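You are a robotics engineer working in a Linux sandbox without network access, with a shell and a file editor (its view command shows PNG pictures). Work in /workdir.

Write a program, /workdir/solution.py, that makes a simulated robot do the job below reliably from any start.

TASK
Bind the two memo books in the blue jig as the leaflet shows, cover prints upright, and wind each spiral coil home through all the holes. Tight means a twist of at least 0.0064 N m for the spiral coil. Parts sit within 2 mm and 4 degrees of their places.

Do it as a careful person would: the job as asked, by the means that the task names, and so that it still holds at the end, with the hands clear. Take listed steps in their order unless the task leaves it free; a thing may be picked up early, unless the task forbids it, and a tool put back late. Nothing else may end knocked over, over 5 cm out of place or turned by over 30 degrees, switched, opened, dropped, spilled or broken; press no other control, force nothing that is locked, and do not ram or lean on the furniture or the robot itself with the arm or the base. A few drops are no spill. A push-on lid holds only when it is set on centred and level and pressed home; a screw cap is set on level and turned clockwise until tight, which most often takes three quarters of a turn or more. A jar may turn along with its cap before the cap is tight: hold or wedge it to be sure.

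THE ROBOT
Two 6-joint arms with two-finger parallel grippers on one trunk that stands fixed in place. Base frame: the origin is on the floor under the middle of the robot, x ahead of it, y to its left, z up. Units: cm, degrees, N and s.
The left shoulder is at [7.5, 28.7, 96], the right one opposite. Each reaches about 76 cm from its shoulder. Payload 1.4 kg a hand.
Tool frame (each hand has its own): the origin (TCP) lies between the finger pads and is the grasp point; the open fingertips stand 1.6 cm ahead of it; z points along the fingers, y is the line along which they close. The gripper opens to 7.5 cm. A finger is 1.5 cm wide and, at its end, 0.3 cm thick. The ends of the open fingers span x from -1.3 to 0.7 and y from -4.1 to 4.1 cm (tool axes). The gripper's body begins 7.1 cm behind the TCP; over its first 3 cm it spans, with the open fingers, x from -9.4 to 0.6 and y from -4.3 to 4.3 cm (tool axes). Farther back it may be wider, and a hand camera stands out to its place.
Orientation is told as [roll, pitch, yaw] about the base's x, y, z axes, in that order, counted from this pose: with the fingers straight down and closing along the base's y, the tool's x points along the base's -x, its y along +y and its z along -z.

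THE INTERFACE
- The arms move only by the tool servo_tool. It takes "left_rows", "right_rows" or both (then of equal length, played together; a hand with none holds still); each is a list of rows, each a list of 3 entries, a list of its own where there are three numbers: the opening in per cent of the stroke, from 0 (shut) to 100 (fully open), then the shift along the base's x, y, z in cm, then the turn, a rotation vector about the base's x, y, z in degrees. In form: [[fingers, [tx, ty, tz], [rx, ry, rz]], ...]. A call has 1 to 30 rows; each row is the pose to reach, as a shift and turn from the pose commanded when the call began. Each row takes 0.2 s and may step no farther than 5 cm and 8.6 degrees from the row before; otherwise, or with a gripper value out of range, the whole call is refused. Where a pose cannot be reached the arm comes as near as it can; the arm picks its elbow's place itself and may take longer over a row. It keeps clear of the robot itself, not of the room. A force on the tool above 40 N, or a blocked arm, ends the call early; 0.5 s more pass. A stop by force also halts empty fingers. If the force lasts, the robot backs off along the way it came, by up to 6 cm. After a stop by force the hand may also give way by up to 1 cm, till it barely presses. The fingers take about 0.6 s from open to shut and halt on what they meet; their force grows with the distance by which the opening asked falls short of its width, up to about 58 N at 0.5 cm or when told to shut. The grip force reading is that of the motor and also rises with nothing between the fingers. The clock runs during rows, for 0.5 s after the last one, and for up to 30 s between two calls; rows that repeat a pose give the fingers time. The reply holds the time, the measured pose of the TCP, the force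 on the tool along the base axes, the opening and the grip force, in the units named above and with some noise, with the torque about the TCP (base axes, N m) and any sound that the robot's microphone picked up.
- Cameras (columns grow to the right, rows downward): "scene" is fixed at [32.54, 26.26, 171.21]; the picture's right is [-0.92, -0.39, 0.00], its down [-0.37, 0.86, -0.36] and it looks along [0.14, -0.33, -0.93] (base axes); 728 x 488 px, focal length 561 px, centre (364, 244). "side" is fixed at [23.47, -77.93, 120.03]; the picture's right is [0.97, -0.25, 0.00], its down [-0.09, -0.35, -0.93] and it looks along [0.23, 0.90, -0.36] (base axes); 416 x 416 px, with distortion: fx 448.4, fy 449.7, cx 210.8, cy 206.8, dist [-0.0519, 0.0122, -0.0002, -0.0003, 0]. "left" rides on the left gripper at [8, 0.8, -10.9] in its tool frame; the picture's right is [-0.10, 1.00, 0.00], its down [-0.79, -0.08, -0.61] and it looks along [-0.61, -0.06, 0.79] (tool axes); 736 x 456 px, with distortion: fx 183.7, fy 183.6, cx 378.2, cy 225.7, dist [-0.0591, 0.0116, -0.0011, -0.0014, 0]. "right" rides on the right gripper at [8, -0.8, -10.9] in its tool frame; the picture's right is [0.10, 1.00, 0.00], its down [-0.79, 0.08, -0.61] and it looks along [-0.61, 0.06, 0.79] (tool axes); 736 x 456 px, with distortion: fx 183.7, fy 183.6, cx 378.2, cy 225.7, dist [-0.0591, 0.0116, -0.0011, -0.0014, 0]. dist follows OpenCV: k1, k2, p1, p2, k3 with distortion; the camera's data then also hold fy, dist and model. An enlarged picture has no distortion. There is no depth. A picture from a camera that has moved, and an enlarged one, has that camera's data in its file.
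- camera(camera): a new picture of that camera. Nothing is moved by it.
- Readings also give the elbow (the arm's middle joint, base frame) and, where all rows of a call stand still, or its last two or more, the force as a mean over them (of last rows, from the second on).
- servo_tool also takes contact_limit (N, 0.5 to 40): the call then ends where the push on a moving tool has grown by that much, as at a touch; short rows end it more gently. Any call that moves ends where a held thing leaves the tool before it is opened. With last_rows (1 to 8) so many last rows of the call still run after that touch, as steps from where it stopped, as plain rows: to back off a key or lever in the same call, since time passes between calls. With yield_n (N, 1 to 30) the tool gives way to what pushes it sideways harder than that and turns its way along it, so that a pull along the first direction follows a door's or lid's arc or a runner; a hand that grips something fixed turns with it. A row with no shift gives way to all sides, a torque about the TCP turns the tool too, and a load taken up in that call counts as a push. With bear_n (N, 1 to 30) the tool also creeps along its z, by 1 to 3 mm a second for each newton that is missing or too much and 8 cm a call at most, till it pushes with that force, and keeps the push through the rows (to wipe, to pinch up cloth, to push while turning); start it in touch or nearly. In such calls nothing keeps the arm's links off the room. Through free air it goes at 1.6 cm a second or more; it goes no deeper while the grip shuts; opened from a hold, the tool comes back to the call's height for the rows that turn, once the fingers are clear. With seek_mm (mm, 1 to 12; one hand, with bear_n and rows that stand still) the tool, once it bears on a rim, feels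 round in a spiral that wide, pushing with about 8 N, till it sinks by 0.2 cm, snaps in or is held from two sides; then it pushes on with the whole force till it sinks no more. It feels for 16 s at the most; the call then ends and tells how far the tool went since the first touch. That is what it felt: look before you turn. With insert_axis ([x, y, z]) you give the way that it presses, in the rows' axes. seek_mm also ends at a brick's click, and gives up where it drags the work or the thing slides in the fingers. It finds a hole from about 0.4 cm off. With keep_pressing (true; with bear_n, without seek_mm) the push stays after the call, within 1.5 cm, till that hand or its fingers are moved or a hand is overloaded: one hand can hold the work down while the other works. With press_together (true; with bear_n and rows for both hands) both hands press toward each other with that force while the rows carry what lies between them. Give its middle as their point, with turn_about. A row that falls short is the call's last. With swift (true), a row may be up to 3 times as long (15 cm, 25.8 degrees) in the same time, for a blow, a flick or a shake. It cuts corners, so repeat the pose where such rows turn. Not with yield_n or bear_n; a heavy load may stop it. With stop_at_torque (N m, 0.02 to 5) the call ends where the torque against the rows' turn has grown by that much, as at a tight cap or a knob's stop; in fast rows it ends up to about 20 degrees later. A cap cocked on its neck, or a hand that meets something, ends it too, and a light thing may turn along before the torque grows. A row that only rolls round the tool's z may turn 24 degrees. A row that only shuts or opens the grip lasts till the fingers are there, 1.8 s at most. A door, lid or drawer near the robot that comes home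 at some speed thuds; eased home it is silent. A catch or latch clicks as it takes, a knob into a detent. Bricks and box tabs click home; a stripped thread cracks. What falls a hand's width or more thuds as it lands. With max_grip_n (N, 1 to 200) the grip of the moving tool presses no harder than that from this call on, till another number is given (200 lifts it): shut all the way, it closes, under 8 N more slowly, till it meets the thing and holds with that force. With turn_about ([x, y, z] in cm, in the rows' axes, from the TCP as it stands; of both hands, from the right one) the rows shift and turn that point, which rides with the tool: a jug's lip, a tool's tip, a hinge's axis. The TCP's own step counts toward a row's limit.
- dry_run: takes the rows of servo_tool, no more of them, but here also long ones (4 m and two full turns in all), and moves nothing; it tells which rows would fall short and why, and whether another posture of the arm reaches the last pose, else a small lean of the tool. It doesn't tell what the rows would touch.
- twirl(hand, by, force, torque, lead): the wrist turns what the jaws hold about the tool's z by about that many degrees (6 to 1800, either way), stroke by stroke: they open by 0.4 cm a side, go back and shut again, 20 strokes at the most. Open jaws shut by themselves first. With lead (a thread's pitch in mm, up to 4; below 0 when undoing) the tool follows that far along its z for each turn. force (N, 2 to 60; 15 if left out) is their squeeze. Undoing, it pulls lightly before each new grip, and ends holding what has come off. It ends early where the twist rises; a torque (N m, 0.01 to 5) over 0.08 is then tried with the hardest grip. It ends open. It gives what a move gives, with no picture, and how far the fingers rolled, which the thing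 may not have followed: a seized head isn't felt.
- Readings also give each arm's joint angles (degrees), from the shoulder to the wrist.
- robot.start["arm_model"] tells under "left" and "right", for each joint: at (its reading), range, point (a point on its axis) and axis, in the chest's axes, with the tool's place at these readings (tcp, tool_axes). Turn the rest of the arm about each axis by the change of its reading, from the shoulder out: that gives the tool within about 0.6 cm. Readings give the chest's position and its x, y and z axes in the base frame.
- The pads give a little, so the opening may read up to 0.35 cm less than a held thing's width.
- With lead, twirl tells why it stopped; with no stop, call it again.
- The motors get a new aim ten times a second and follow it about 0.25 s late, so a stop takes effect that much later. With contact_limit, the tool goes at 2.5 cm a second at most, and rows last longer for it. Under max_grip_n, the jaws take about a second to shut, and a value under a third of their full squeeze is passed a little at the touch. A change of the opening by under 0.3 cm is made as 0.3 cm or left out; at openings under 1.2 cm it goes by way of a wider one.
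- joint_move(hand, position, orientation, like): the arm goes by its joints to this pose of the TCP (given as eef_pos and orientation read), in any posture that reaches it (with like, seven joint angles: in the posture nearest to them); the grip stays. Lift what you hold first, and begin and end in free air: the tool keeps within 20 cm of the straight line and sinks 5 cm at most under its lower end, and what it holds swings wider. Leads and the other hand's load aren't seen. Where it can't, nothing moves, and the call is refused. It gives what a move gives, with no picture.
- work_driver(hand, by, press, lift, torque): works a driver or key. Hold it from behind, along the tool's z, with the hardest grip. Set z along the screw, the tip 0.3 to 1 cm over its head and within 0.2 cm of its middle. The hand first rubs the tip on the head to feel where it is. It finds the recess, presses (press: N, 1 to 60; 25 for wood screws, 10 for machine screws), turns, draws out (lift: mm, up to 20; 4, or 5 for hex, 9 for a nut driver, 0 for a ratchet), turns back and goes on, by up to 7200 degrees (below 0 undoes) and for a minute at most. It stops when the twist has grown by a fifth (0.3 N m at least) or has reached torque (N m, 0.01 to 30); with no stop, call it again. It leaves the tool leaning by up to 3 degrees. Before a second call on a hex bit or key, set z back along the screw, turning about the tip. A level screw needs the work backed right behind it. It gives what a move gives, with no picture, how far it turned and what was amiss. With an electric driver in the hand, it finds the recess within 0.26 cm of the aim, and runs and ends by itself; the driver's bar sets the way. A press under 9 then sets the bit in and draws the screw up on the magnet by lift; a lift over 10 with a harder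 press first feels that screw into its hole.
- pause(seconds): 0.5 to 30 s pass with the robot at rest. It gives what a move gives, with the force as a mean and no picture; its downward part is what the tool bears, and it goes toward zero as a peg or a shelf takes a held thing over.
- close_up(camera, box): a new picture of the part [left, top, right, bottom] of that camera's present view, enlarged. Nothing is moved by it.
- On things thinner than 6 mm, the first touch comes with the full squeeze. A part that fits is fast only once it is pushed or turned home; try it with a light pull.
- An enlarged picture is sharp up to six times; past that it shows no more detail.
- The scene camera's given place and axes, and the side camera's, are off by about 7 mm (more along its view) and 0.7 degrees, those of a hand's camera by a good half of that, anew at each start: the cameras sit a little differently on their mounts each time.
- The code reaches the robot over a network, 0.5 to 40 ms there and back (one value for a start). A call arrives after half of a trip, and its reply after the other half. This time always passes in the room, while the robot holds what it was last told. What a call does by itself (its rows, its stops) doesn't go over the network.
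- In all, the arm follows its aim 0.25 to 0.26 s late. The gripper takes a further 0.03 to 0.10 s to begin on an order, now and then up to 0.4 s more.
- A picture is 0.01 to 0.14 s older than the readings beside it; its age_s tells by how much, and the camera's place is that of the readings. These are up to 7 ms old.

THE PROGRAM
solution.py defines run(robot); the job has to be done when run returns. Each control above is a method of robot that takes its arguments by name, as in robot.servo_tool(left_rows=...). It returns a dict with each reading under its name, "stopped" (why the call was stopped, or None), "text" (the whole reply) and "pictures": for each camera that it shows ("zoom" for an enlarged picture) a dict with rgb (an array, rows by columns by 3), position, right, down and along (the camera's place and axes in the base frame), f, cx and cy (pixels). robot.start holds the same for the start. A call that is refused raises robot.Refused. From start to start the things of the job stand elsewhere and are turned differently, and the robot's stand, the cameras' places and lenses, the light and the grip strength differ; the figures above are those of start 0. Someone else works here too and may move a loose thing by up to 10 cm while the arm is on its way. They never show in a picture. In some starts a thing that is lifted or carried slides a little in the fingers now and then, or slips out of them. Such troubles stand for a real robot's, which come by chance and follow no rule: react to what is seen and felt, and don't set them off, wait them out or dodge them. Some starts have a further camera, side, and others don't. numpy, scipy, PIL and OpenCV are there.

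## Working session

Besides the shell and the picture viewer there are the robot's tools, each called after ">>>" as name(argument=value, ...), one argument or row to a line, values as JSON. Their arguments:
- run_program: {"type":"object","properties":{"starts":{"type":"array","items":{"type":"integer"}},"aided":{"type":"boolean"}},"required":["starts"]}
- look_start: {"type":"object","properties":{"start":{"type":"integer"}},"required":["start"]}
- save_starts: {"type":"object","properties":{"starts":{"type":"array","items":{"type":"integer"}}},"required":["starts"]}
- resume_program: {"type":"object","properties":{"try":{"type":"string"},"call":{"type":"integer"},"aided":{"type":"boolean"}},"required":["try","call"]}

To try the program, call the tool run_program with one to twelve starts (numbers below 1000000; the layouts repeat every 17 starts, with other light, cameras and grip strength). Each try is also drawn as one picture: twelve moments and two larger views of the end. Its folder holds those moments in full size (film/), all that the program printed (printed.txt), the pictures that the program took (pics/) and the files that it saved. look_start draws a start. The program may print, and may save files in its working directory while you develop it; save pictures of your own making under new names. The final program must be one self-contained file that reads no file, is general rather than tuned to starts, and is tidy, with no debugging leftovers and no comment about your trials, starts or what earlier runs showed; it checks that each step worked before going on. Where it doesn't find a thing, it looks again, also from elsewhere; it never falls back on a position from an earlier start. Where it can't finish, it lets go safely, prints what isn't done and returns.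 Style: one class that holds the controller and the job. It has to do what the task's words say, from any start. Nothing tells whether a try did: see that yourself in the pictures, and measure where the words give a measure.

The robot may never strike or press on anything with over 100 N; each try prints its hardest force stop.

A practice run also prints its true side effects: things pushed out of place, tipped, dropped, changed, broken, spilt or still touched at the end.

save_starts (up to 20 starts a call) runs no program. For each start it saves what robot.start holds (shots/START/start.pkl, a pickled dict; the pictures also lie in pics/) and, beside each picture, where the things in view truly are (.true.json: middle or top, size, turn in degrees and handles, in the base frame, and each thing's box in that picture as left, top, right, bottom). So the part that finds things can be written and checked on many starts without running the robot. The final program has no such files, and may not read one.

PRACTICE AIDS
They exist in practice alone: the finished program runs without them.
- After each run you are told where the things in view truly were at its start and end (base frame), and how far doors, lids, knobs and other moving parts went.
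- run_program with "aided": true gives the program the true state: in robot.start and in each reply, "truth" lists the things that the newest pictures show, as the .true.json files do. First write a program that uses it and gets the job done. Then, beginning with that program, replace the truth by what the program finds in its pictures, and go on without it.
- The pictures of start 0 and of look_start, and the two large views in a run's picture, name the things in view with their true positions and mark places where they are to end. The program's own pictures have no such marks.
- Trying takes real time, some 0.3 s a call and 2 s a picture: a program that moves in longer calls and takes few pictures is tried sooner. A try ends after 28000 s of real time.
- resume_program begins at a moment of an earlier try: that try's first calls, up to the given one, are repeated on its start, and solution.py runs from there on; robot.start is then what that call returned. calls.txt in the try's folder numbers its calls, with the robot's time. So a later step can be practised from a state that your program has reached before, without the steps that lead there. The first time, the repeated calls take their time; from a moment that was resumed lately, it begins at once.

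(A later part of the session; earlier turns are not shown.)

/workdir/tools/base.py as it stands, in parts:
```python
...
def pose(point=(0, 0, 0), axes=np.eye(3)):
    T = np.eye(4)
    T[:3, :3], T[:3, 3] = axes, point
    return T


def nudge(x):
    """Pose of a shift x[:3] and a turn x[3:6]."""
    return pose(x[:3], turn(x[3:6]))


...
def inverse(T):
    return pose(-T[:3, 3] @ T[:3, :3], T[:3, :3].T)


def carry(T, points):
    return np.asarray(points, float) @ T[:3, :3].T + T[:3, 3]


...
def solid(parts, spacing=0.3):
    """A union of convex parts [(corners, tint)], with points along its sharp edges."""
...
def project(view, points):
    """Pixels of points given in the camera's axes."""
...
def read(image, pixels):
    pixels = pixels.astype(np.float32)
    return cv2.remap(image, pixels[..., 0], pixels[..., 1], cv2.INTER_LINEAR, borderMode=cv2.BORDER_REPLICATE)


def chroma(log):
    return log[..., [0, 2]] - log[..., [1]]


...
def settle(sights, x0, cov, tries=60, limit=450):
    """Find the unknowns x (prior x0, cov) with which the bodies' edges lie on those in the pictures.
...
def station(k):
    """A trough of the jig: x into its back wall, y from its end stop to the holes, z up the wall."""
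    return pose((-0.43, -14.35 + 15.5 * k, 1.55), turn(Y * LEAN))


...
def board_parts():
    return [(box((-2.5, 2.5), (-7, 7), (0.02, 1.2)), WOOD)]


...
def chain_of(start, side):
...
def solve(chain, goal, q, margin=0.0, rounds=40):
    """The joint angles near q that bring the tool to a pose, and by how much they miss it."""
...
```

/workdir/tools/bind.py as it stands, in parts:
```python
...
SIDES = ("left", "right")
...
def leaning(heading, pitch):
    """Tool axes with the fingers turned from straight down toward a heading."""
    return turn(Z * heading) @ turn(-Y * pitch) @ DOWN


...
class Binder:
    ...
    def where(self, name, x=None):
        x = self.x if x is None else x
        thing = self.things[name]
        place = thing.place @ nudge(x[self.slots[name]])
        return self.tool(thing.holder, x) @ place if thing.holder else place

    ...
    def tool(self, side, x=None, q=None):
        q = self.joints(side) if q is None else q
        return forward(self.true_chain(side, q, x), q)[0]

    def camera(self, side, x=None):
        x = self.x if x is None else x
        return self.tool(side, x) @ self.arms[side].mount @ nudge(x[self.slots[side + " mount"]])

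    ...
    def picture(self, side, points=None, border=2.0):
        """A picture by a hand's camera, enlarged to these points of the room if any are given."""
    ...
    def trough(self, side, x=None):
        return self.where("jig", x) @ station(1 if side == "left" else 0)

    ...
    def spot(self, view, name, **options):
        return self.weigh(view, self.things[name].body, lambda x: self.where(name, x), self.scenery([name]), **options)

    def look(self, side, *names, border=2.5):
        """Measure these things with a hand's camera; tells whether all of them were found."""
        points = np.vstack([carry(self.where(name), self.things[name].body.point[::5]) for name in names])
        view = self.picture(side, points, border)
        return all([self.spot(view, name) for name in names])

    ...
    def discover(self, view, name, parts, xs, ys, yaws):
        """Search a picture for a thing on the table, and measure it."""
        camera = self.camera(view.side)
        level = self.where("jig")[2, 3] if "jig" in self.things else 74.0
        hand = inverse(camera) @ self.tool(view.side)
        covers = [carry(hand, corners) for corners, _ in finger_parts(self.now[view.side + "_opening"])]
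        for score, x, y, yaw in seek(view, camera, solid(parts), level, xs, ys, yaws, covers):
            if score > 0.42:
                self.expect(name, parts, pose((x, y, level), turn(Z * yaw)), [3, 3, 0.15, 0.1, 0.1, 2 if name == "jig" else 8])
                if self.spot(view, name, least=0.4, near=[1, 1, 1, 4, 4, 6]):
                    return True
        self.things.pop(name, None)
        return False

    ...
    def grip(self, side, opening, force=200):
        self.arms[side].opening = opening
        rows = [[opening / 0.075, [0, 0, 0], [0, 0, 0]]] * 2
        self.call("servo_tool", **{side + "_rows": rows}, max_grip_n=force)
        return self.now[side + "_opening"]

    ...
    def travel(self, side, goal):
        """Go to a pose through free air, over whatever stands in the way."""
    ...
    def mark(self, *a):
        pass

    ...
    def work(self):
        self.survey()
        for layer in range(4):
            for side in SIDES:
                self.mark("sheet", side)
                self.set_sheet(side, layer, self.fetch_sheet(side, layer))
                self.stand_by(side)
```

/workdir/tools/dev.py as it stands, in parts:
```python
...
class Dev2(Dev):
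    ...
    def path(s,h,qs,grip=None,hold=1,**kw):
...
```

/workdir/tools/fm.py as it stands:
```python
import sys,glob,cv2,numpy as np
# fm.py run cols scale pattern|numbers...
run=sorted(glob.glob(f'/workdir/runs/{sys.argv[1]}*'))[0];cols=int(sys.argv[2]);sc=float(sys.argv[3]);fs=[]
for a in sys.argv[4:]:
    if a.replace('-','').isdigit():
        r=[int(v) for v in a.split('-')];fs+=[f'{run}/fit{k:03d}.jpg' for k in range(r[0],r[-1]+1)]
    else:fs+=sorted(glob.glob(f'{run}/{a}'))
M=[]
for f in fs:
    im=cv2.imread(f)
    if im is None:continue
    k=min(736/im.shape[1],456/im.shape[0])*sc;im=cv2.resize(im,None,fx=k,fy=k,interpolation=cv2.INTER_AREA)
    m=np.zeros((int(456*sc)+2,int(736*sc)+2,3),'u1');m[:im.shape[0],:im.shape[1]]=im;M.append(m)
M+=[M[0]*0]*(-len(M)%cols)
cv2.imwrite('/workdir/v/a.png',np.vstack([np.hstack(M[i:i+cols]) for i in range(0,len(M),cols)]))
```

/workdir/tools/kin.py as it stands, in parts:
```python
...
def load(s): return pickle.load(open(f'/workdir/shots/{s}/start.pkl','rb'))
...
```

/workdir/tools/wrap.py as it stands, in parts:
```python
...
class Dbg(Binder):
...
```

View /workdir/v/a.png

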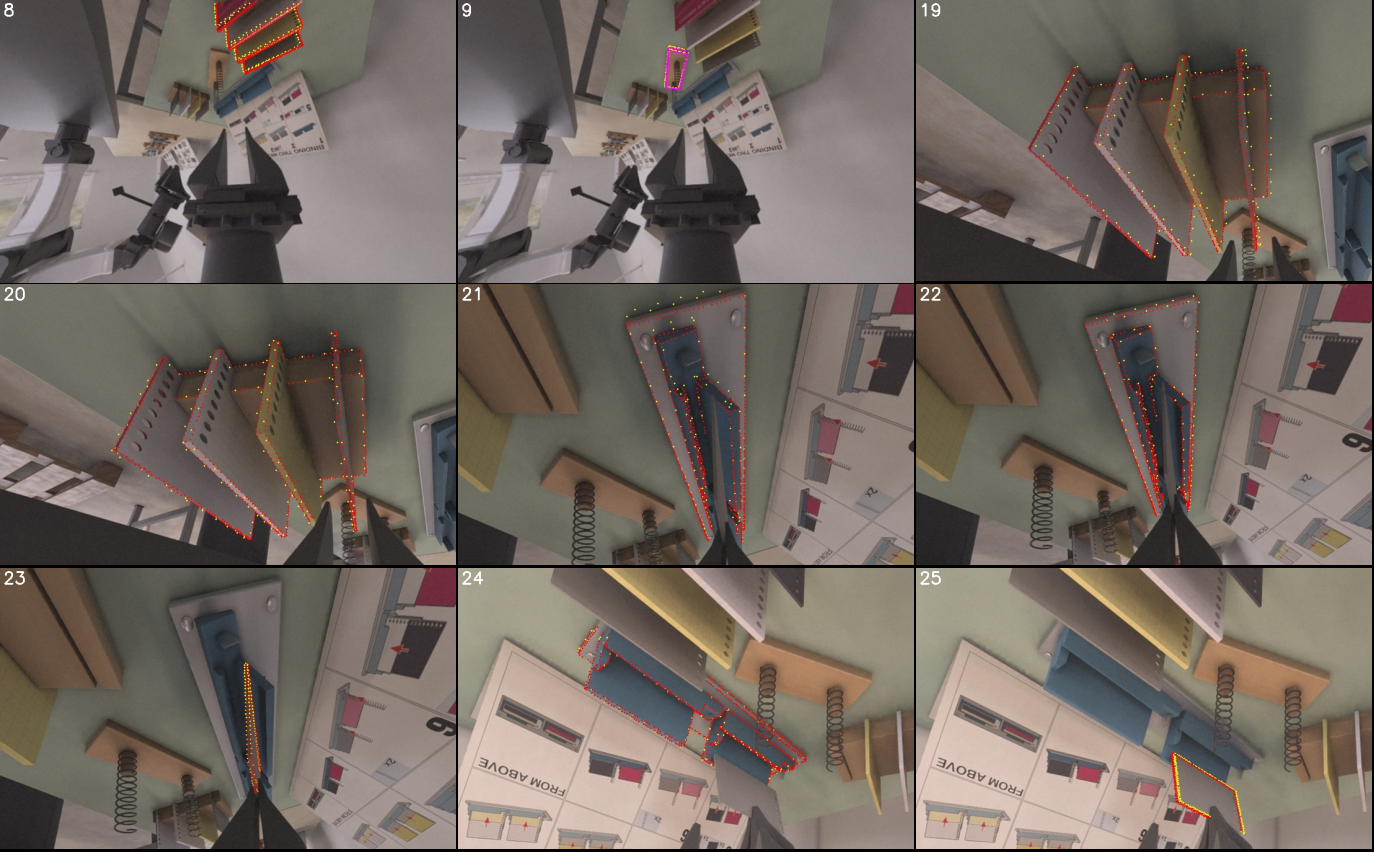

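```bash
cd /workdir/tools; python3 - <<'E'
s=open('bind.py').read()
s=s.replace('''                if self.spot(view, name, least=0.4, near=[1, 1, 1, 4, 4, 6]):
''','''                close = self.picture(view.side, carry(self.where(name), self.things[name].body.point))
                if self.spot(close, name, least=0.35, near=[1, 1, 1, 4, 4, 6]):
''')
open('bind.py','w').write(s)
E
cat > ../solution.py <<'E'
import sys; sys.path.insert(0,'/workdir/tools')
from wrap import *
def run(robot):
    d=Dbg(robot);d.work();d.mark('sheets done','left')
E
cat > lg.sh <<'E'
#!/bin/bash
# lg.sh run : short log
cat /workdir/runs/$1*/printed.txt | grep -v -e '   fit.*[0-9] $' -e travel
E
chmod +x lg.sh
```

```text
(no output)
```

>>> run_program(
  starts=[10],
  aided=true,
)

```text
start 10: the program ran to its end; ended at 345 s after 244 calls; force stops 0; side effects: none; picture: runs/013_start10/film.png
truly, at the start (base frame, cm): back board middle [42.5, 27.4, 78.4], turned -106.0 degrees; squared block middle [39.1, 28.4, 78.4], turned -106.0 degrees; ruled block middle [35.6, 29.4, 78.4], turned -106.0 degrees; front cover middle [32.1, 30.3, 78.4], turned -106.0 degrees; back board middle [43.2, -5.5, 78.4], turned -87.0 degrees; squared block middle [39.6, -5.6, 78.4], turned -87.0 degrees; ruled block middle [36.0, -5.8, 78.4], turned -87.0 degrees; front cover middle [32.4, -6.0, 78.4], turned -87.0 degrees; spiral coil middle [37.7, 15.0, 80.1], turned -62.0 degrees; spiral coil middle [41.5, 8.0, 80.1], turned -62.0 degrees; sheet rack middle [37.3, 28.9, 75.3], turned -106.0 degrees; peg board middle [39.6, 11.5, 76.1], turned -62.0 degrees; type galley middle [41.5, -65.5, 74.4], turned -90.0 degrees; sheet rack middle [37.8, -5.7, 75.3], turned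 -87.0 degrees; leaflet middle [70.1, 8.8, 87.3], turned -90.0 degrees
truly, at the end (base frame, cm): back board middle [52.4, 17.0, 79.3], turned -90.0 degrees; squared block middle [52.1, 17.0, 79.4], turned -90.0 degrees; ruled block middle [51.7, 17.0, 79.5], turned -90.0 degrees; front cover middle [51.4, 17.0, 79.6], turned -90.0 degrees; back board middle [52.4, 1.6, 79.3], turned -90.0 degrees; squared block middle [52.1, 1.7, 79.4], turned -90.0 degrees; ruled block middle [51.7, 1.6, 79.5], turned -90.0 degrees; front cover middle [51.4, 1.6, 79.6], turned -90.0 degrees; spiral coil middle [37.7, 15.0, 80.1], turned -62.0 degrees; spiral coil middle [41.5, 8.0, 80.1], turned -62.0 degrees; sheet rack middle [37.2, 28.9, 75.3], turned -105.0 degrees; sheet rack middle [38.1, -5.7, 75.3], turned -88.0 degrees; peg board middle [39.6, 11.5, 76.1], turned -62.0 degrees; parts bin middle [12.0, 64.0, 109.3], turned 0.0 degrees

== pressed left call 217 t=303.5
      truth back board [52.4, 17.0, 79.3] -90.0 15
      truth squared block [52.1, 17.0, 79.4] -90.0 15
      truth ruled block [51.7, 17.0, 79.5] -90.0 15
      truth front cover [51.4, 17.0, 79.6] -90.0 15
   travel left room 2.77 need 1.5 0 0 q [  0.62 -21.73 119.41  52.57  67.3  -33.42]
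== sheet right call 219 t=307.5
   plan right 3 0.0 (-14, (28, 1, np.float64(3.7606019919322335)))
   travel right room 2.86 need 2.0 0 0 q [ 33.64  17.04 112.13  39.43  65.55 -54.36]
   fit65 r right rack [ 0.23  0.08 -0.21 -0.08  0.03 -0.15] sd [0.01 0.02 0.03 0.27 0.12 0.08] share 0.52 surprise 2 
   fit66 r right rack [ 0.04  0.07  0.01 -0.04  0.13  0.04] sd [0.01 0.02 0.03 0.25 0.11 0.09] share 0.49 surprise 1 
== closing right call 225 t=315.7
   width 0.07 held [ 0.05 -0.02  0.07 -0.03 -0.13 -0.41]
== lifted right call 227 t=319.4
   travel right room 1.5 need 1.35 4 8 q [ 33.07  44.88  68.18  44.6   73.21 -55.57]
   fit67 r jig [ 0.04  0.13  0.45 -0.16 -0.15 -0.18] sd [0.02 0.02 0.09 0.22 0.27 0.1 ] share 0.50 surprise 3 
   fit68 r jig [ 0.05 -0.07 -0.02 -0.33  0.13 -0.23] sd [0.03 0.02 0.09 0.24 0.26 0.13] share 0.50 surprise 2 
   fit69 r right load [-0.06  0.21 -0.05 -0.07 -0.46  0.03] sd [0.06 0.39 0.71 2.91 0.35 0.28] share 0.54 surprise 1 
   fit70 l jig [ 0.11  0.16 -0.25  0.11  0.21  0.12] sd [0.07 0.05 0.08 0.28 0.68 0.25] share 0.43 surprise 1 
   fit71 l right load [ 0.1  -0.06  0.27  0.06  0.16 -0.38] sd [0.21 0.31 0.28 0.46 0.39 0.38] share 0.88 surprise 5 
== over right call 232 t=325.4
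   down [  0.03   0.29   0.85   0.66 -28.93   0.13] floor 0.62
== down right call 234 t=328.9
      truth back board [52.4, 1.6, 79.3] -90.0 15
      truth squared block [52.1, 1.6, 79.4] -90.0 15
      truth ruled block [51.7, 1.6, 79.5] -90.0 15
      truth front cover [49.8, 1.6, 80.4] -90.0 14
== laid right call 237 t=333.2
      truth back board [52.3, 1.6, 79.3] -90.0 16
      truth squared block [52.1, 1.6, 79.4] -90.0 16
      truth ruled block [51.7, 1.6, 79.5] -90.0 16
      truth front cover [51.4, 1.6, 79.6] -90.0 16
   pressed [-0.08 -0.05  3.58] [4.0, 2.1, 1.0]
== pressed right call 242 t=340.5
      truth back board [52.4, 1.6, 79.3] -90.0 15
      truth squared block [52.1, 1.7, 79.4] -90.0 15
      truth ruled block [51.7, 1.6, 79.5] -90.0 15
      truth front cover [51.4, 1.6, 79.6] -90.0 15
   travel right room 2.61 need 1.41 0 0 q [ 41.8   -4.42 107.18  44.33  90.33   2.11]
== sheets done left call 244 t=345.3
```

```bash
cd /workdir; tools/lg.sh 013 | grep -e BAD -e '  down' -e width -e STOP; cat >> tools/wrap.py <<'E'
    def snap(s,side,name,points,border=1.):
        v=s.picture(side,points,border);cv2.imwrite(name+'.png',v.rgb[...,::-1])
        pickle.dump((v,s.camera(side),s.tool(side),{n:s.where(n) for n in s.things},s.now.get('truth')),open(name+'.pkl','wb'));return v
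    def truth(s,word='coil'):
        for t in s.now.get('truth',[]):
            if word in t['name']:print('      truth',{k:v for k,v in t.items() if k!='box'})
E
cat > solution.py <<'E'
import sys; sys.path.insert(0,'/workdir/tools')
from wrap import *
def run(robot):
    d=Dbg(robot,'/workdir/runs/013_start10/state244.pkl')
    print(d.things.keys());s='left';d.grip(s,7.5)
    k=0
    for head,pitch,up in((0,35,13),(-45,35,13),(-90,35,12),(-90,10,12)):
        T=d.trough(s);d.travel(s,pose(carry(T,(-.6,12.8,up)),leaning(head,pitch)))
        d.look(s,'jig');d.snap(s,f'b{k}',carry(d.trough(s),box((-1.2,0),(11,14),(0,8))));k+=1
    for head,pitch in((0,35),(-45,45),(-90,45),(-90,10)):
        P=d.where('peg board');d.travel(s,pose(carry(P,(0,4,15)),leaning(head,pitch)))
        d.look(s,'peg board');d.snap(s,f'c{k}',carry(d.where('peg board'),box((-1,1),(3,5),(0,11))));k+=1
    d.truth()
E
```

```text
   fit9 l peg board [ 0.53 -0.03 -0.17 -0.07 -0.37  1.62] sd [0.02 0.1  0.1  0.33 0.66 0.11] share 0.27 surprise 2 BAD
   fit10 l peg board [ -0.08  -1.89  -0.15  -0.21  -0.31 -16.35] sd [0.02 0.1  0.11 0.36 0.68 0.12] share 0.34 surprise 7 BAD
   width 0.07 held [ 0.15  0.03  0.07  0.11 -0.14  0.34]
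   down [ -0.04  -0.17   0.15  -0.47 -28.74   0.41] floor 0.1
   width 0.07 held [ 0.07  0.01  0.18 -0.05 -0.06  0.28]
   down [ -0.02   0.21   0.2    0.4  -28.66  -0.02] floor 0.1
   width 0.34 held [ 0.06 -0.05  0.05  0.06  0.12  0.07]
   down [  0.11  -0.13   0.    -0.01 -28.68  -0.16] floor 0.19
   width 0.34 held [-0.23 -0.04 -0.18 -0.08  0.08  0.38]
   down [  0.07   0.2    0.11   0.36 -28.86  -0.05] floor 0.19
   width 0.34 held [-0.07  0.01  0.1  -0.04  0.36  0.39]
   down [  0.09  -0.19   0.26  -0.38 -29.28  -0.01] floor 0.31
   width 0.34 held [-0.09 -0.13 -0.01 -0.27  0.09  0.16]
   down [ -0.01   0.15   0.31   0.25 -28.73  -0.1 ] floor 0.31
   fit58 l left rack [-0.29 -0.12 -0.17  0.21  0.3   0.09] sd [0.01 0.02 0.04 0.25 0.14 0.11] share 0.15 surprise 1 BAD
   fit59 l left rack [-0.16 -0.05 -0.18  0.23  0.22  0.28] sd [0.01 0.02 0.03 0.22 0.14 0.12] share 0.17 surprise 1 BAD
   width 0.07 held [-0.01  0.03 -0.09  0.05  0.12 -0.01]
   down [  0.06  -0.1    0.67  -0.28 -28.48   0.36] floor 0.62
   width 0.07 held [ 0.05 -0.02  0.07 -0.03 -0.13 -0.41]
   down [  0.03   0.29   0.85   0.66 -28.93   0.13] floor 0.62
```

>>> resume_program(
  try="013_start10",
  call=244,
  aided=true,
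)

```text
start 10: the program ran to its end; ended at 381 s after 26 calls; force stops 0; side effects: none; picture: runs/014_start10/film.png
truly, at the start (base frame, cm): back board middle [42.5, 27.4, 78.4], turned -106.0 degrees; squared block middle [39.1, 28.4, 78.4], turned -106.0 degrees; ruled block middle [35.6, 29.4, 78.4], turned -106.0 degrees; front cover middle [32.1, 30.3, 78.4], turned -106.0 degrees; back board middle [43.2, -5.5, 78.4], turned -87.0 degrees; squared block middle [39.6, -5.6, 78.4], turned -87.0 degrees; ruled block middle [36.0, -5.8, 78.4], turned -87.0 degrees; front cover middle [32.4, -6.0, 78.4], turned -87.0 degrees; spiral coil middle [37.7, 15.0, 80.1], turned -62.0 degrees; spiral coil middle [41.5, 8.0, 80.1], turned -62.0 degrees; sheet rack middle [37.3, 28.9, 75.3], turned -106.0 degrees; peg board middle [39.6, 11.5, 76.1], turned -62.0 degrees; type galley middle [41.5, -65.5, 74.4], turned -90.0 degrees; sheet rack middle [37.8, -5.7, 75.3], turned -87.0 degrees; leaflet middle [70.1, 8.8, 87.3], turned -90.0 degrees
truly, at the end (base frame, cm): back board middle [52.4, 17.0, 79.3], turned -90.0 degrees; squared block middle [52.1, 17.0, 79.4], turned -90.0 degrees; ruled block middle [51.7, 17.0, 79.5], turned -90.0 degrees; front cover middle [51.4, 17.0, 79.6], turned -90.0 degrees; back board middle [52.4, 1.6, 79.3], turned -90.0 degrees; squared block middle [52.1, 1.7, 79.4], turned -90.0 degrees; ruled block middle [51.7, 1.6, 79.5], turned -90.0 degrees; front cover middle [51.4, 1.6, 79.6], turned -90.0 degrees; spiral coil middle [37.7, 15.0, 80.1], turned -62.0 degrees; spiral coil middle [41.5, 8.0, 80.1], turned -62.0 degrees; peg board middle [39.6, 11.5, 76.1], turned -62.0 degrees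; sheet rack middle [37.2, 28.9, 75.3], turned -105.0 degrees; sheet rack middle [38.1, -5.7, 75.3], turned -88.0 degrees; leaflet middle [70.1, 8.8, 87.3], turned -90.0 degrees
dict_keys(['jig', 'left rack', 'peg board', 'right rack'])
   travel left room 2.32 need 2.0 0 0 q [ 9.38 29.97 94.   21.14 95.72  8.61]
   fit72 l jig [ 0.22  0.23  0.2   0.4  -0.13  0.05] sd [0.01 0.02 0.03 0.13 0.27 0.06] share 0.57 surprise 2 
   travel left room 2.09 need 1.96 0 4 q [  3.67  34.31  85.64  32.56  68.39 -35.13]
   fit73 l jig [ 0.05  0.18  0.15  0.18 -0.08  0.06] sd [0.01 0.03 0.06 0.25 0.3  0.06] share 0.70 surprise 1 
   travel left room 2.03 need 2.0 0 0 q [  1.43  53.76  52.34  73.65  56.18 -87.91]
   fit74 l jig [-0.39  0.16  0.2   0.37 -0.2  -0.11] sd [0.01 0.03 0.04 0.18 0.31 0.07] share 0.53 surprise 7 
   travel left room 2.03 need 1.92 0 0 q [ 10.11  54.54  48.14  75.83  81.55 -79.34]
   fit75 l jig [-0.14 -0.09  0.03  0.41 -0.26 -0.09] sd [0.01 0.03 0.05 0.24 0.39 0.07] share 0.57 surprise 3 
   travel left room 2.43 need 2.0 0 0 q [ 31.5    5.33 124.8   18.52 107.93  27.35]
   fit76 l peg board [ 0.15  0.62  0.12  0.35 -0.39  0.34] sd [0.05 0.03 0.09 0.63 0.69 0.34] share 0.09 surprise 5 BAD
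   travel left room 2.43 need 2.0 0 0 q [ 20.89  -0.52 136.35   1.94  73.49 -16.7 ]
   fit77 l peg board [ 0.32  0.51 -0.17  0.55 -0.71  0.21] sd [0.01 0.04 0.06 0.34 0.85 0.14] share 0.11 surprise 4 BAD
   travel left room 2.44 need 2.0 0 0 q [ 13.28  15.46 113.52  39.21  47.41 -71.47]
   fit78 l peg board [-0.32  0.22 -0.12  0.32  0.22 -0.07] sd [0.04 0.06 0.09 0.49 0.72 0.24] share 0.11 surprise 1 BAD
   travel left room 2.64 need 2.0 0 0 q [ 28.81  22.53  98.12  54.55  82.33 -60.27]
   fit79 l peg board [-0.43  0.87  0.02  1.04  0.21 -0.21] sd [0.03 0.03 0.11 0.72 1.47 0.26] share 0.09 surprise 7 BAD
      truth {'name': 'spiral coil', 'centre': [37.7, 15.0, 80.1], 'size': [1.8, 1.8, 9.8], 'yaw': -62.0, 'tilt': 0, 'foot_top_z': [75.2, 85.0]}
      truth {'name': 'spiral coil', 'centre': [41.5, 8.0, 80.1], 'size': [1.8, 1.8, 9.8], 'yaw': -62.0, 'tilt': 0, 'foot_top_z': [75.2, 85.0]}
```

```bash
cd /workdir; python3 tools/fm.py 014 3 0.62 'b?.png' 'c?.png' 76
```

```text
(no output)
```

View /workdir/v/a.png

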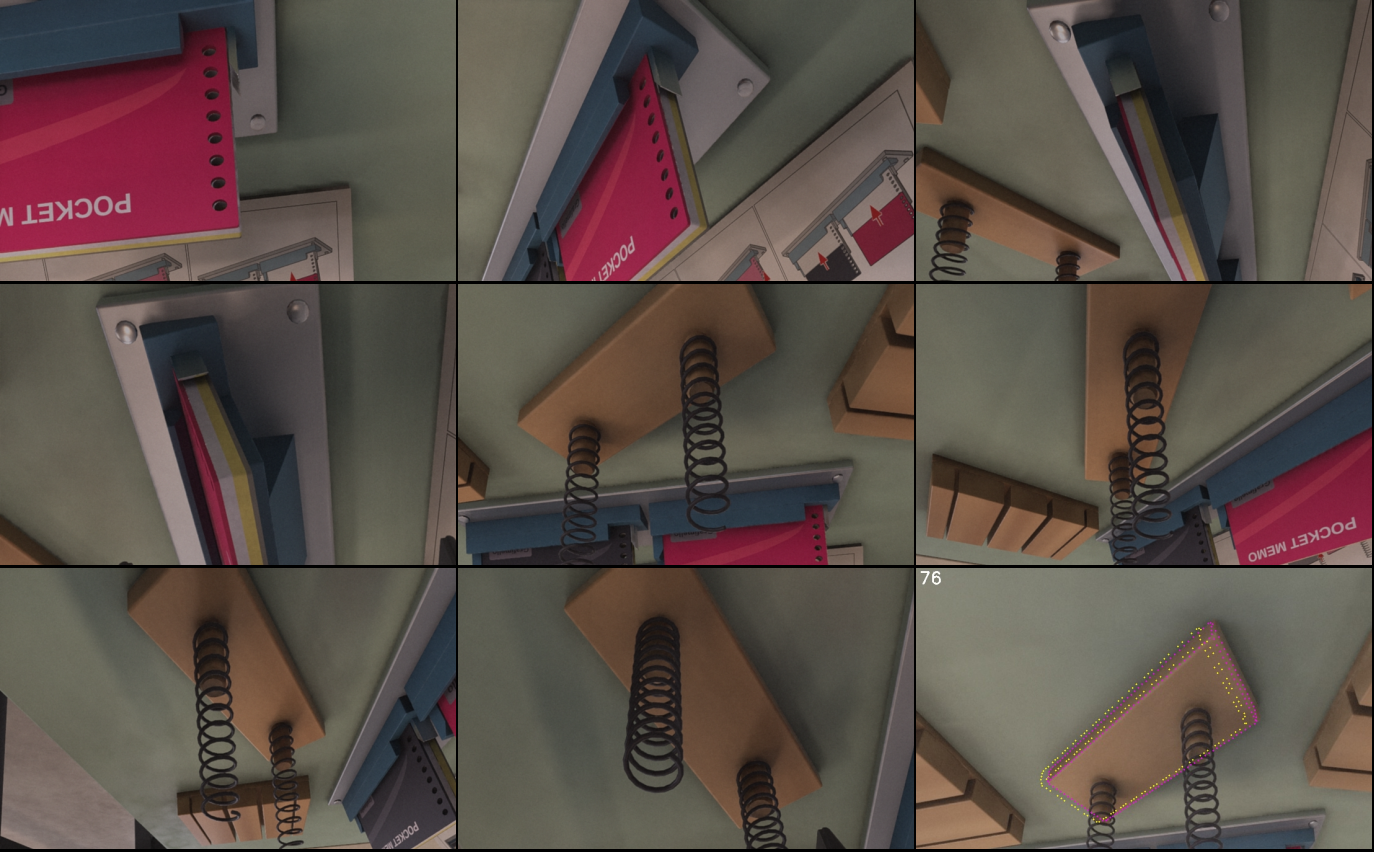

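```bash
cd /workdir/tools; cat > t_geo.py <<'E'
from wrap import *
from scipy.optimize import least_squares
R='../runs/014_start10/'
for f in('b0','b1'):
    v,C,T,W,tr=pickle.load(open(R+f+'.pkl','rb'));S=W['jig']@station(1)
    ys,zs=np.meshgrid(np.arange(10.5,13.5,.01),np.arange(-.5,8.2,.01))
    im=read(v.rgb,project(v,carry(inverse(C)@S,np.stack([ys*0-1.2,ys,zs],-1))))
    red=(im[...,0]>2.2*im[...,1].astype(int))&(im[...,0]>70)
    n,l,st,ce=cv2.connectedComponentsWithStats((~red).astype('u1'))
    for k in range(1,n):
        if 500<st[k,4]<4000:print(f,10.5+(st[k,0]+st[k,2]/2)*.01,round(-.5+(st[k,1]+st[k,3]/2)*.01,2),st[k,2:4]*.01)
    print('edge',[ys[0,np.flatnonzero(red[j]).max()] for j in(100,400,750)],zs[np.flatnonzero(red[:,120])[[0,-1]],0])
D=[]
for f in('c4','c5','c6','c7'):
    v,C,T,W,tr=pickle.load(open(R+f+'.pkl','rb'));B=solid([(board_parts()[0][0],ANY)]);P=inverse(C)@W['peg board']
    x,G,sh=settle([(v,B,lambda x:P@nudge(x),lambda x:[])],np.zeros(6),np.diag([.6,.6,.3,.7,.7,2])**2);P=P@nudge(x)@pose(4*Y)
    print(f,x,sh,v.table,chroma(read(v.log,project(v,carry(P,[[[1.5,-3,1.2],[0,-4,1.2],[5,0,0]]]))))[0]-v.table)
    g=v.log.mean(2);D.append((v,P,cv2.GaussianBlur(cv2.morphologyEx(g,cv2.MORPH_BLACKHAT,np.ones((15,15))),(0,0),1.5)))
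def helix(r,p,ph,z0=1.3,n=12,k=400):
    a=np.linspace(0,n,k);return np.c_[r*np.cos(2*np.pi*a+np.radians(ph)),r*np.sin(2*np.pi*a+np.radians(ph)),z0+p*a]
from scipy.optimize import minimize
ims=[]
for v,P,g in D:
    best=None
    for ph in range(0,360,60):
      for sg in(1,-1):
        f=lambda t:-read(g,project(v,carry(P@nudge([t[3],t[4],0,t[5]*10,t[6]*10,0]),helix(t[0],t[1],t[2]*100)*[1,sg,1]))[None]).mean()
        r=minimize(f,[.82,.8,ph/100,0,0,0,0],method='Nelder-Mead',options=dict(initial_simplex=np.r_[.82,.8,ph/100,0,0,0,0]+np.r_[np.zeros((1,7)),np.diag([.03,.01,.3,.1,.1,.05,.05])]))
        if best is None or r.fun<best[0]:best=r.fun,r.x,sg
    print(best);t=best[1];im=((v.rgb/255.)**.6*255).astype('u1')
    for u,w in project(v,carry(P@nudge([t[3],t[4],0,t[5]*10,t[6]*10,0]),helix(t[0],t[1],t[2]*100)*[1,best[2],1])):cv2.circle(im,(int(round(u)),int(round(w))),1,(255,0,0),-1)
    u=project(v,carry(P,[0,0,6]));ims.append(cv2.resize(im[:,int(u[0])-90:int(u[0])+90],None,fx=1.8,fy=1.8)[:815])
cv2.imwrite('../v/a.png',np.hstack(ims)[...,::-1])
E
python3 t_geo.py
```

```text
b0 12.08 0.46 [0.56 0.45]
b0 12.08 1.35 [0.54 0.4 ]
b0 12.075 2.24 [0.53 0.39]
b0 12.07 3.1 [0.52 0.39]
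b0 12.065 3.98 [0.53 0.39]
b0 12.065 4.84 [0.53 0.4 ]
b0 12.06 5.71 [0.54 0.4 ]
b0 12.055 6.58 [0.53 0.4 ]
edge [np.float64(12.749999999999952), np.float64(12.729999999999952), np.float64(12.709999999999953)] [-0.09  7.48]
b1 11.83 0.34 [0.56 0.45]
b1 11.85 1.26 [0.52 0.37]
b1 11.86 2.13 [0.54 0.38]
b1 11.875 3.02 [0.53 0.36]
b1 11.88 3.88 [0.52 0.37]
b1 11.88 4.76 [0.52 0.39]
b1 11.88 5.62 [0.5  0.39]
b1 11.88 6.51 [0.5 0.4]
edge [np.float64(12.509999999999957), np.float64(12.619999999999955), np.float64(12.679999999999954)] [-0.23  7.46]
c4 [-0.09  1.1   0.19  0.09 -0.12 -0.24] 0.696969696969697 [ 0.01 -0.15] [[ 0.28 -0.12]
 [ 0.29 -0.13]
 [-0.01  0.03]]
c5 [ 0.12  0.63  0.27  0.76 -1.14  0.72] 0.8300653594771242 [ 0.01 -0.15] [[ 0.16  0.14]
 [ 0.28 -0.07]
 [ 0.02  0.02]]
c6 [-0.07  0.84  0.22 -0.65 -0.38  0.59] 0.5272727272727272 [ 0.01 -0.15] [[ 0.32 -0.13]
 [ 0.3  -0.15]
 [-0.    0.01]]
c7 [-0.53  0.72  0.15 -0.75 -1.02 -0.15] 0.5868263473053892 [ 0.01 -0.15] [[ 0.29 -0.14]
 [ 0.28 -0.09]
 [ 0.04  0.03]]
(np.float64(-0.5917166471481323), array([ 0.76,  0.83,  3.34, -0.28,  0.19, -0.03, -0.04]), 1)
(np.float64(-0.5554466843605042), array([ 0.77,  0.83,  0.93, -0.05,  0.57, -0.12,  0.13]), 1)
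(np.float64(-0.6591796875), array([0.79, 0.84, 1.  , 0.2 , 0.24, 0.06, 0.02]), 1)
(np.float64(-0.522098183631897), array([0.81, 0.83, 1.37, 0.1 , 0.15, 0.09, 0.11]), 1)
```

View /workdir/v/a.png

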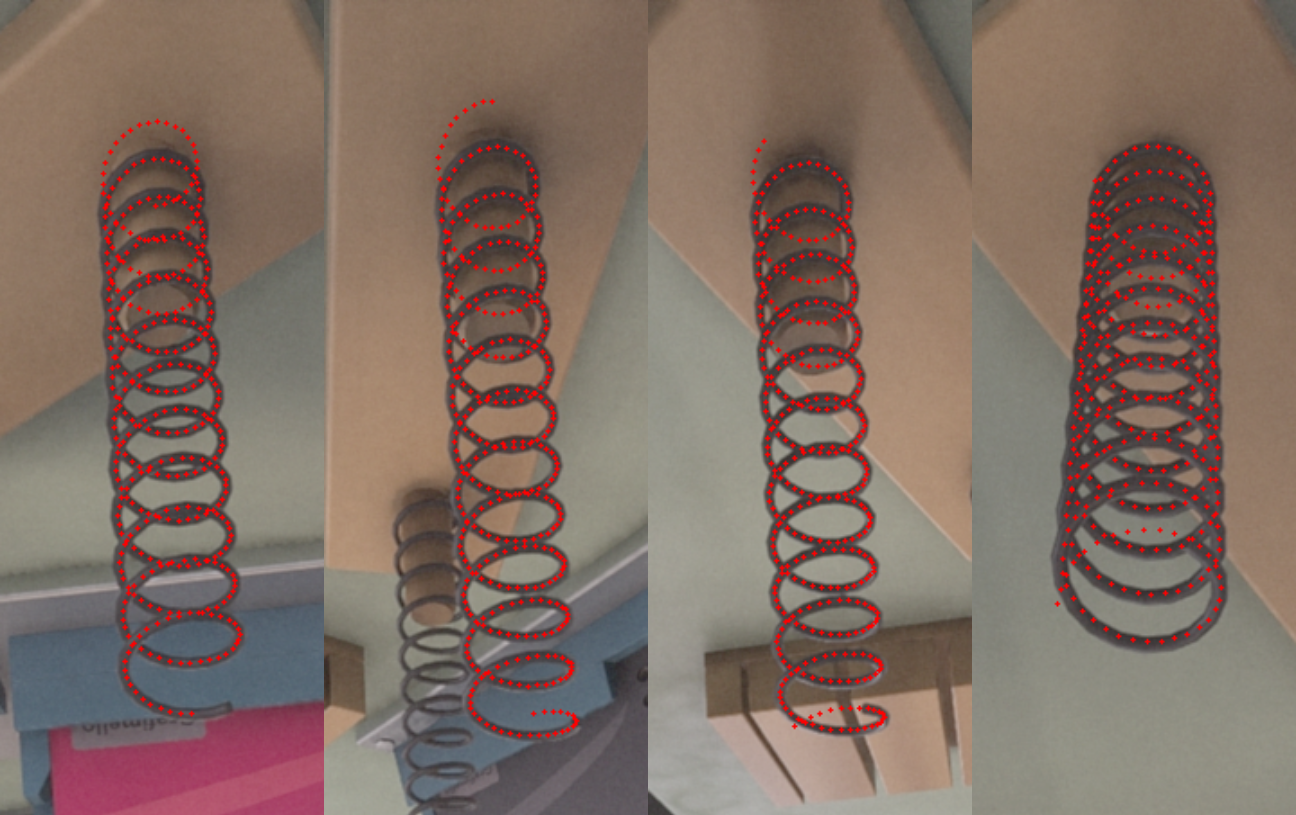

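```bash
cd /workdir/tools; cat > t_reach.py <<'E'
from bind import *
from kin import load
st=load(0);C={h:chain_of(st,h) for h in SIDES}
for J in((47,-.5),(47,9.5),(52,14.5),(57,9.5),(62,-.5),(62,9.5)):
  for k in(1,0):
    S=pose((*J,74))@station(k);out=''
    for h in SIDES:
      out+=' | '+h[0]
      for al in(20,30,40,50,60):
        ok=[]
        for az in range(-110,111,10):
            good=True
            for up in(9,11.5):
                T=S@pose((-.6,12.75,up),leaning(az,al))@pose(-.5*Z)
                q,m=solve(C[h],T,C[h].at,4,60);good&=m<.05 and q[2]>22
                if not good:break
            if good:ok.append(az)
        runs=np.split(np.array(ok),np.flatnonzero(np.diff(ok)>10)+1) if ok else [[]]
        r=max(runs,key=len);out+=f' {al}:'+(f'{r[0]:4d}..{r[-1]:<4d}' if len(r) else '    --    ')
    print(J,k,out)
E
python3 t_reach.py
```

```text
(47, -0.5) 1  | l 20: -70..30   30: -80..50   40: -90..50   50: -90..50   60: -90..50   | r 20:    --     30:    --     40:    --     50:  20..80   60:   0..90  
(47, -0.5) 0  | l 20:    --     30: -60..-20  40: -80..10   50: -90..20   60:-100..30   | r 20:    --     30: -10..80   40: -30..90   50: -30..100  60: -30..100 
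(47, 9.5) 1  | l 20: -70..60   30: -80..60   40: -80..70   50: -80..70   60: -80..70   | r 20:    --     30:    --     40:    --     50:    --     60:  50..60  
(47, 9.5) 0  | l 20: -60..10   30: -80..30   40: -90..40   50: -90..40   60: -90..40   | r 20:    --     30:    --     40:  10..70   50:   0..90   60: -10..100 
(52, 14.5) 1  | l 20: -30..20   30: -60..50   40: -70..60   50: -70..70   60: -70..70   | r 20:    --     30:    --     40:    --     50:    --     60:    --    
(52, 14.5) 0  | l 20:    --     30: -60..20   40: -80..40   50: -80..40   60: -80..50   | r 20:    --     30:    --     40:    --     50:    --     60:  10..70  
(57, 9.5) 1  | l 20:    --     30:    --     40: -50..40   50: -60..50   60: -70..50   | r 20:    --     30:    --     40:    --     50:    --     60:    --    
(57, 9.5) 0  | l 20:    --     30:    --     40: -40..-10  50: -60..20   60: -70..30   | r 20:    --     30:    --     40:    --     50:    --     60:  10..60  
(62, -0.5) 1  | l 20:    --     30:    --     40:    --     50: -40..10   60: -60..30   | r 20:    --     30:    --     40:    --     50:    --     60:    --    
(62, -0.5) 0  | l 20:    --     30:    --     40:    --     50:    --     60: -40..-20  | r 20:    --     30:    --     40:    --     50:    --     60:   0..50  
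(62, 9.5) 1  | l 20:    --     30:    --     40:    --     50: -40..30   60: -50..40   | r 20:    --     30:    --     40:    --     50:    --     60:    --    
(62, 9.5) 0  | l 20:    --     30:    --     40:    --     50: -30..-10  60: -60..10   | r 20:    --     30:    --     40:    --     50:    --     60:    --    
```

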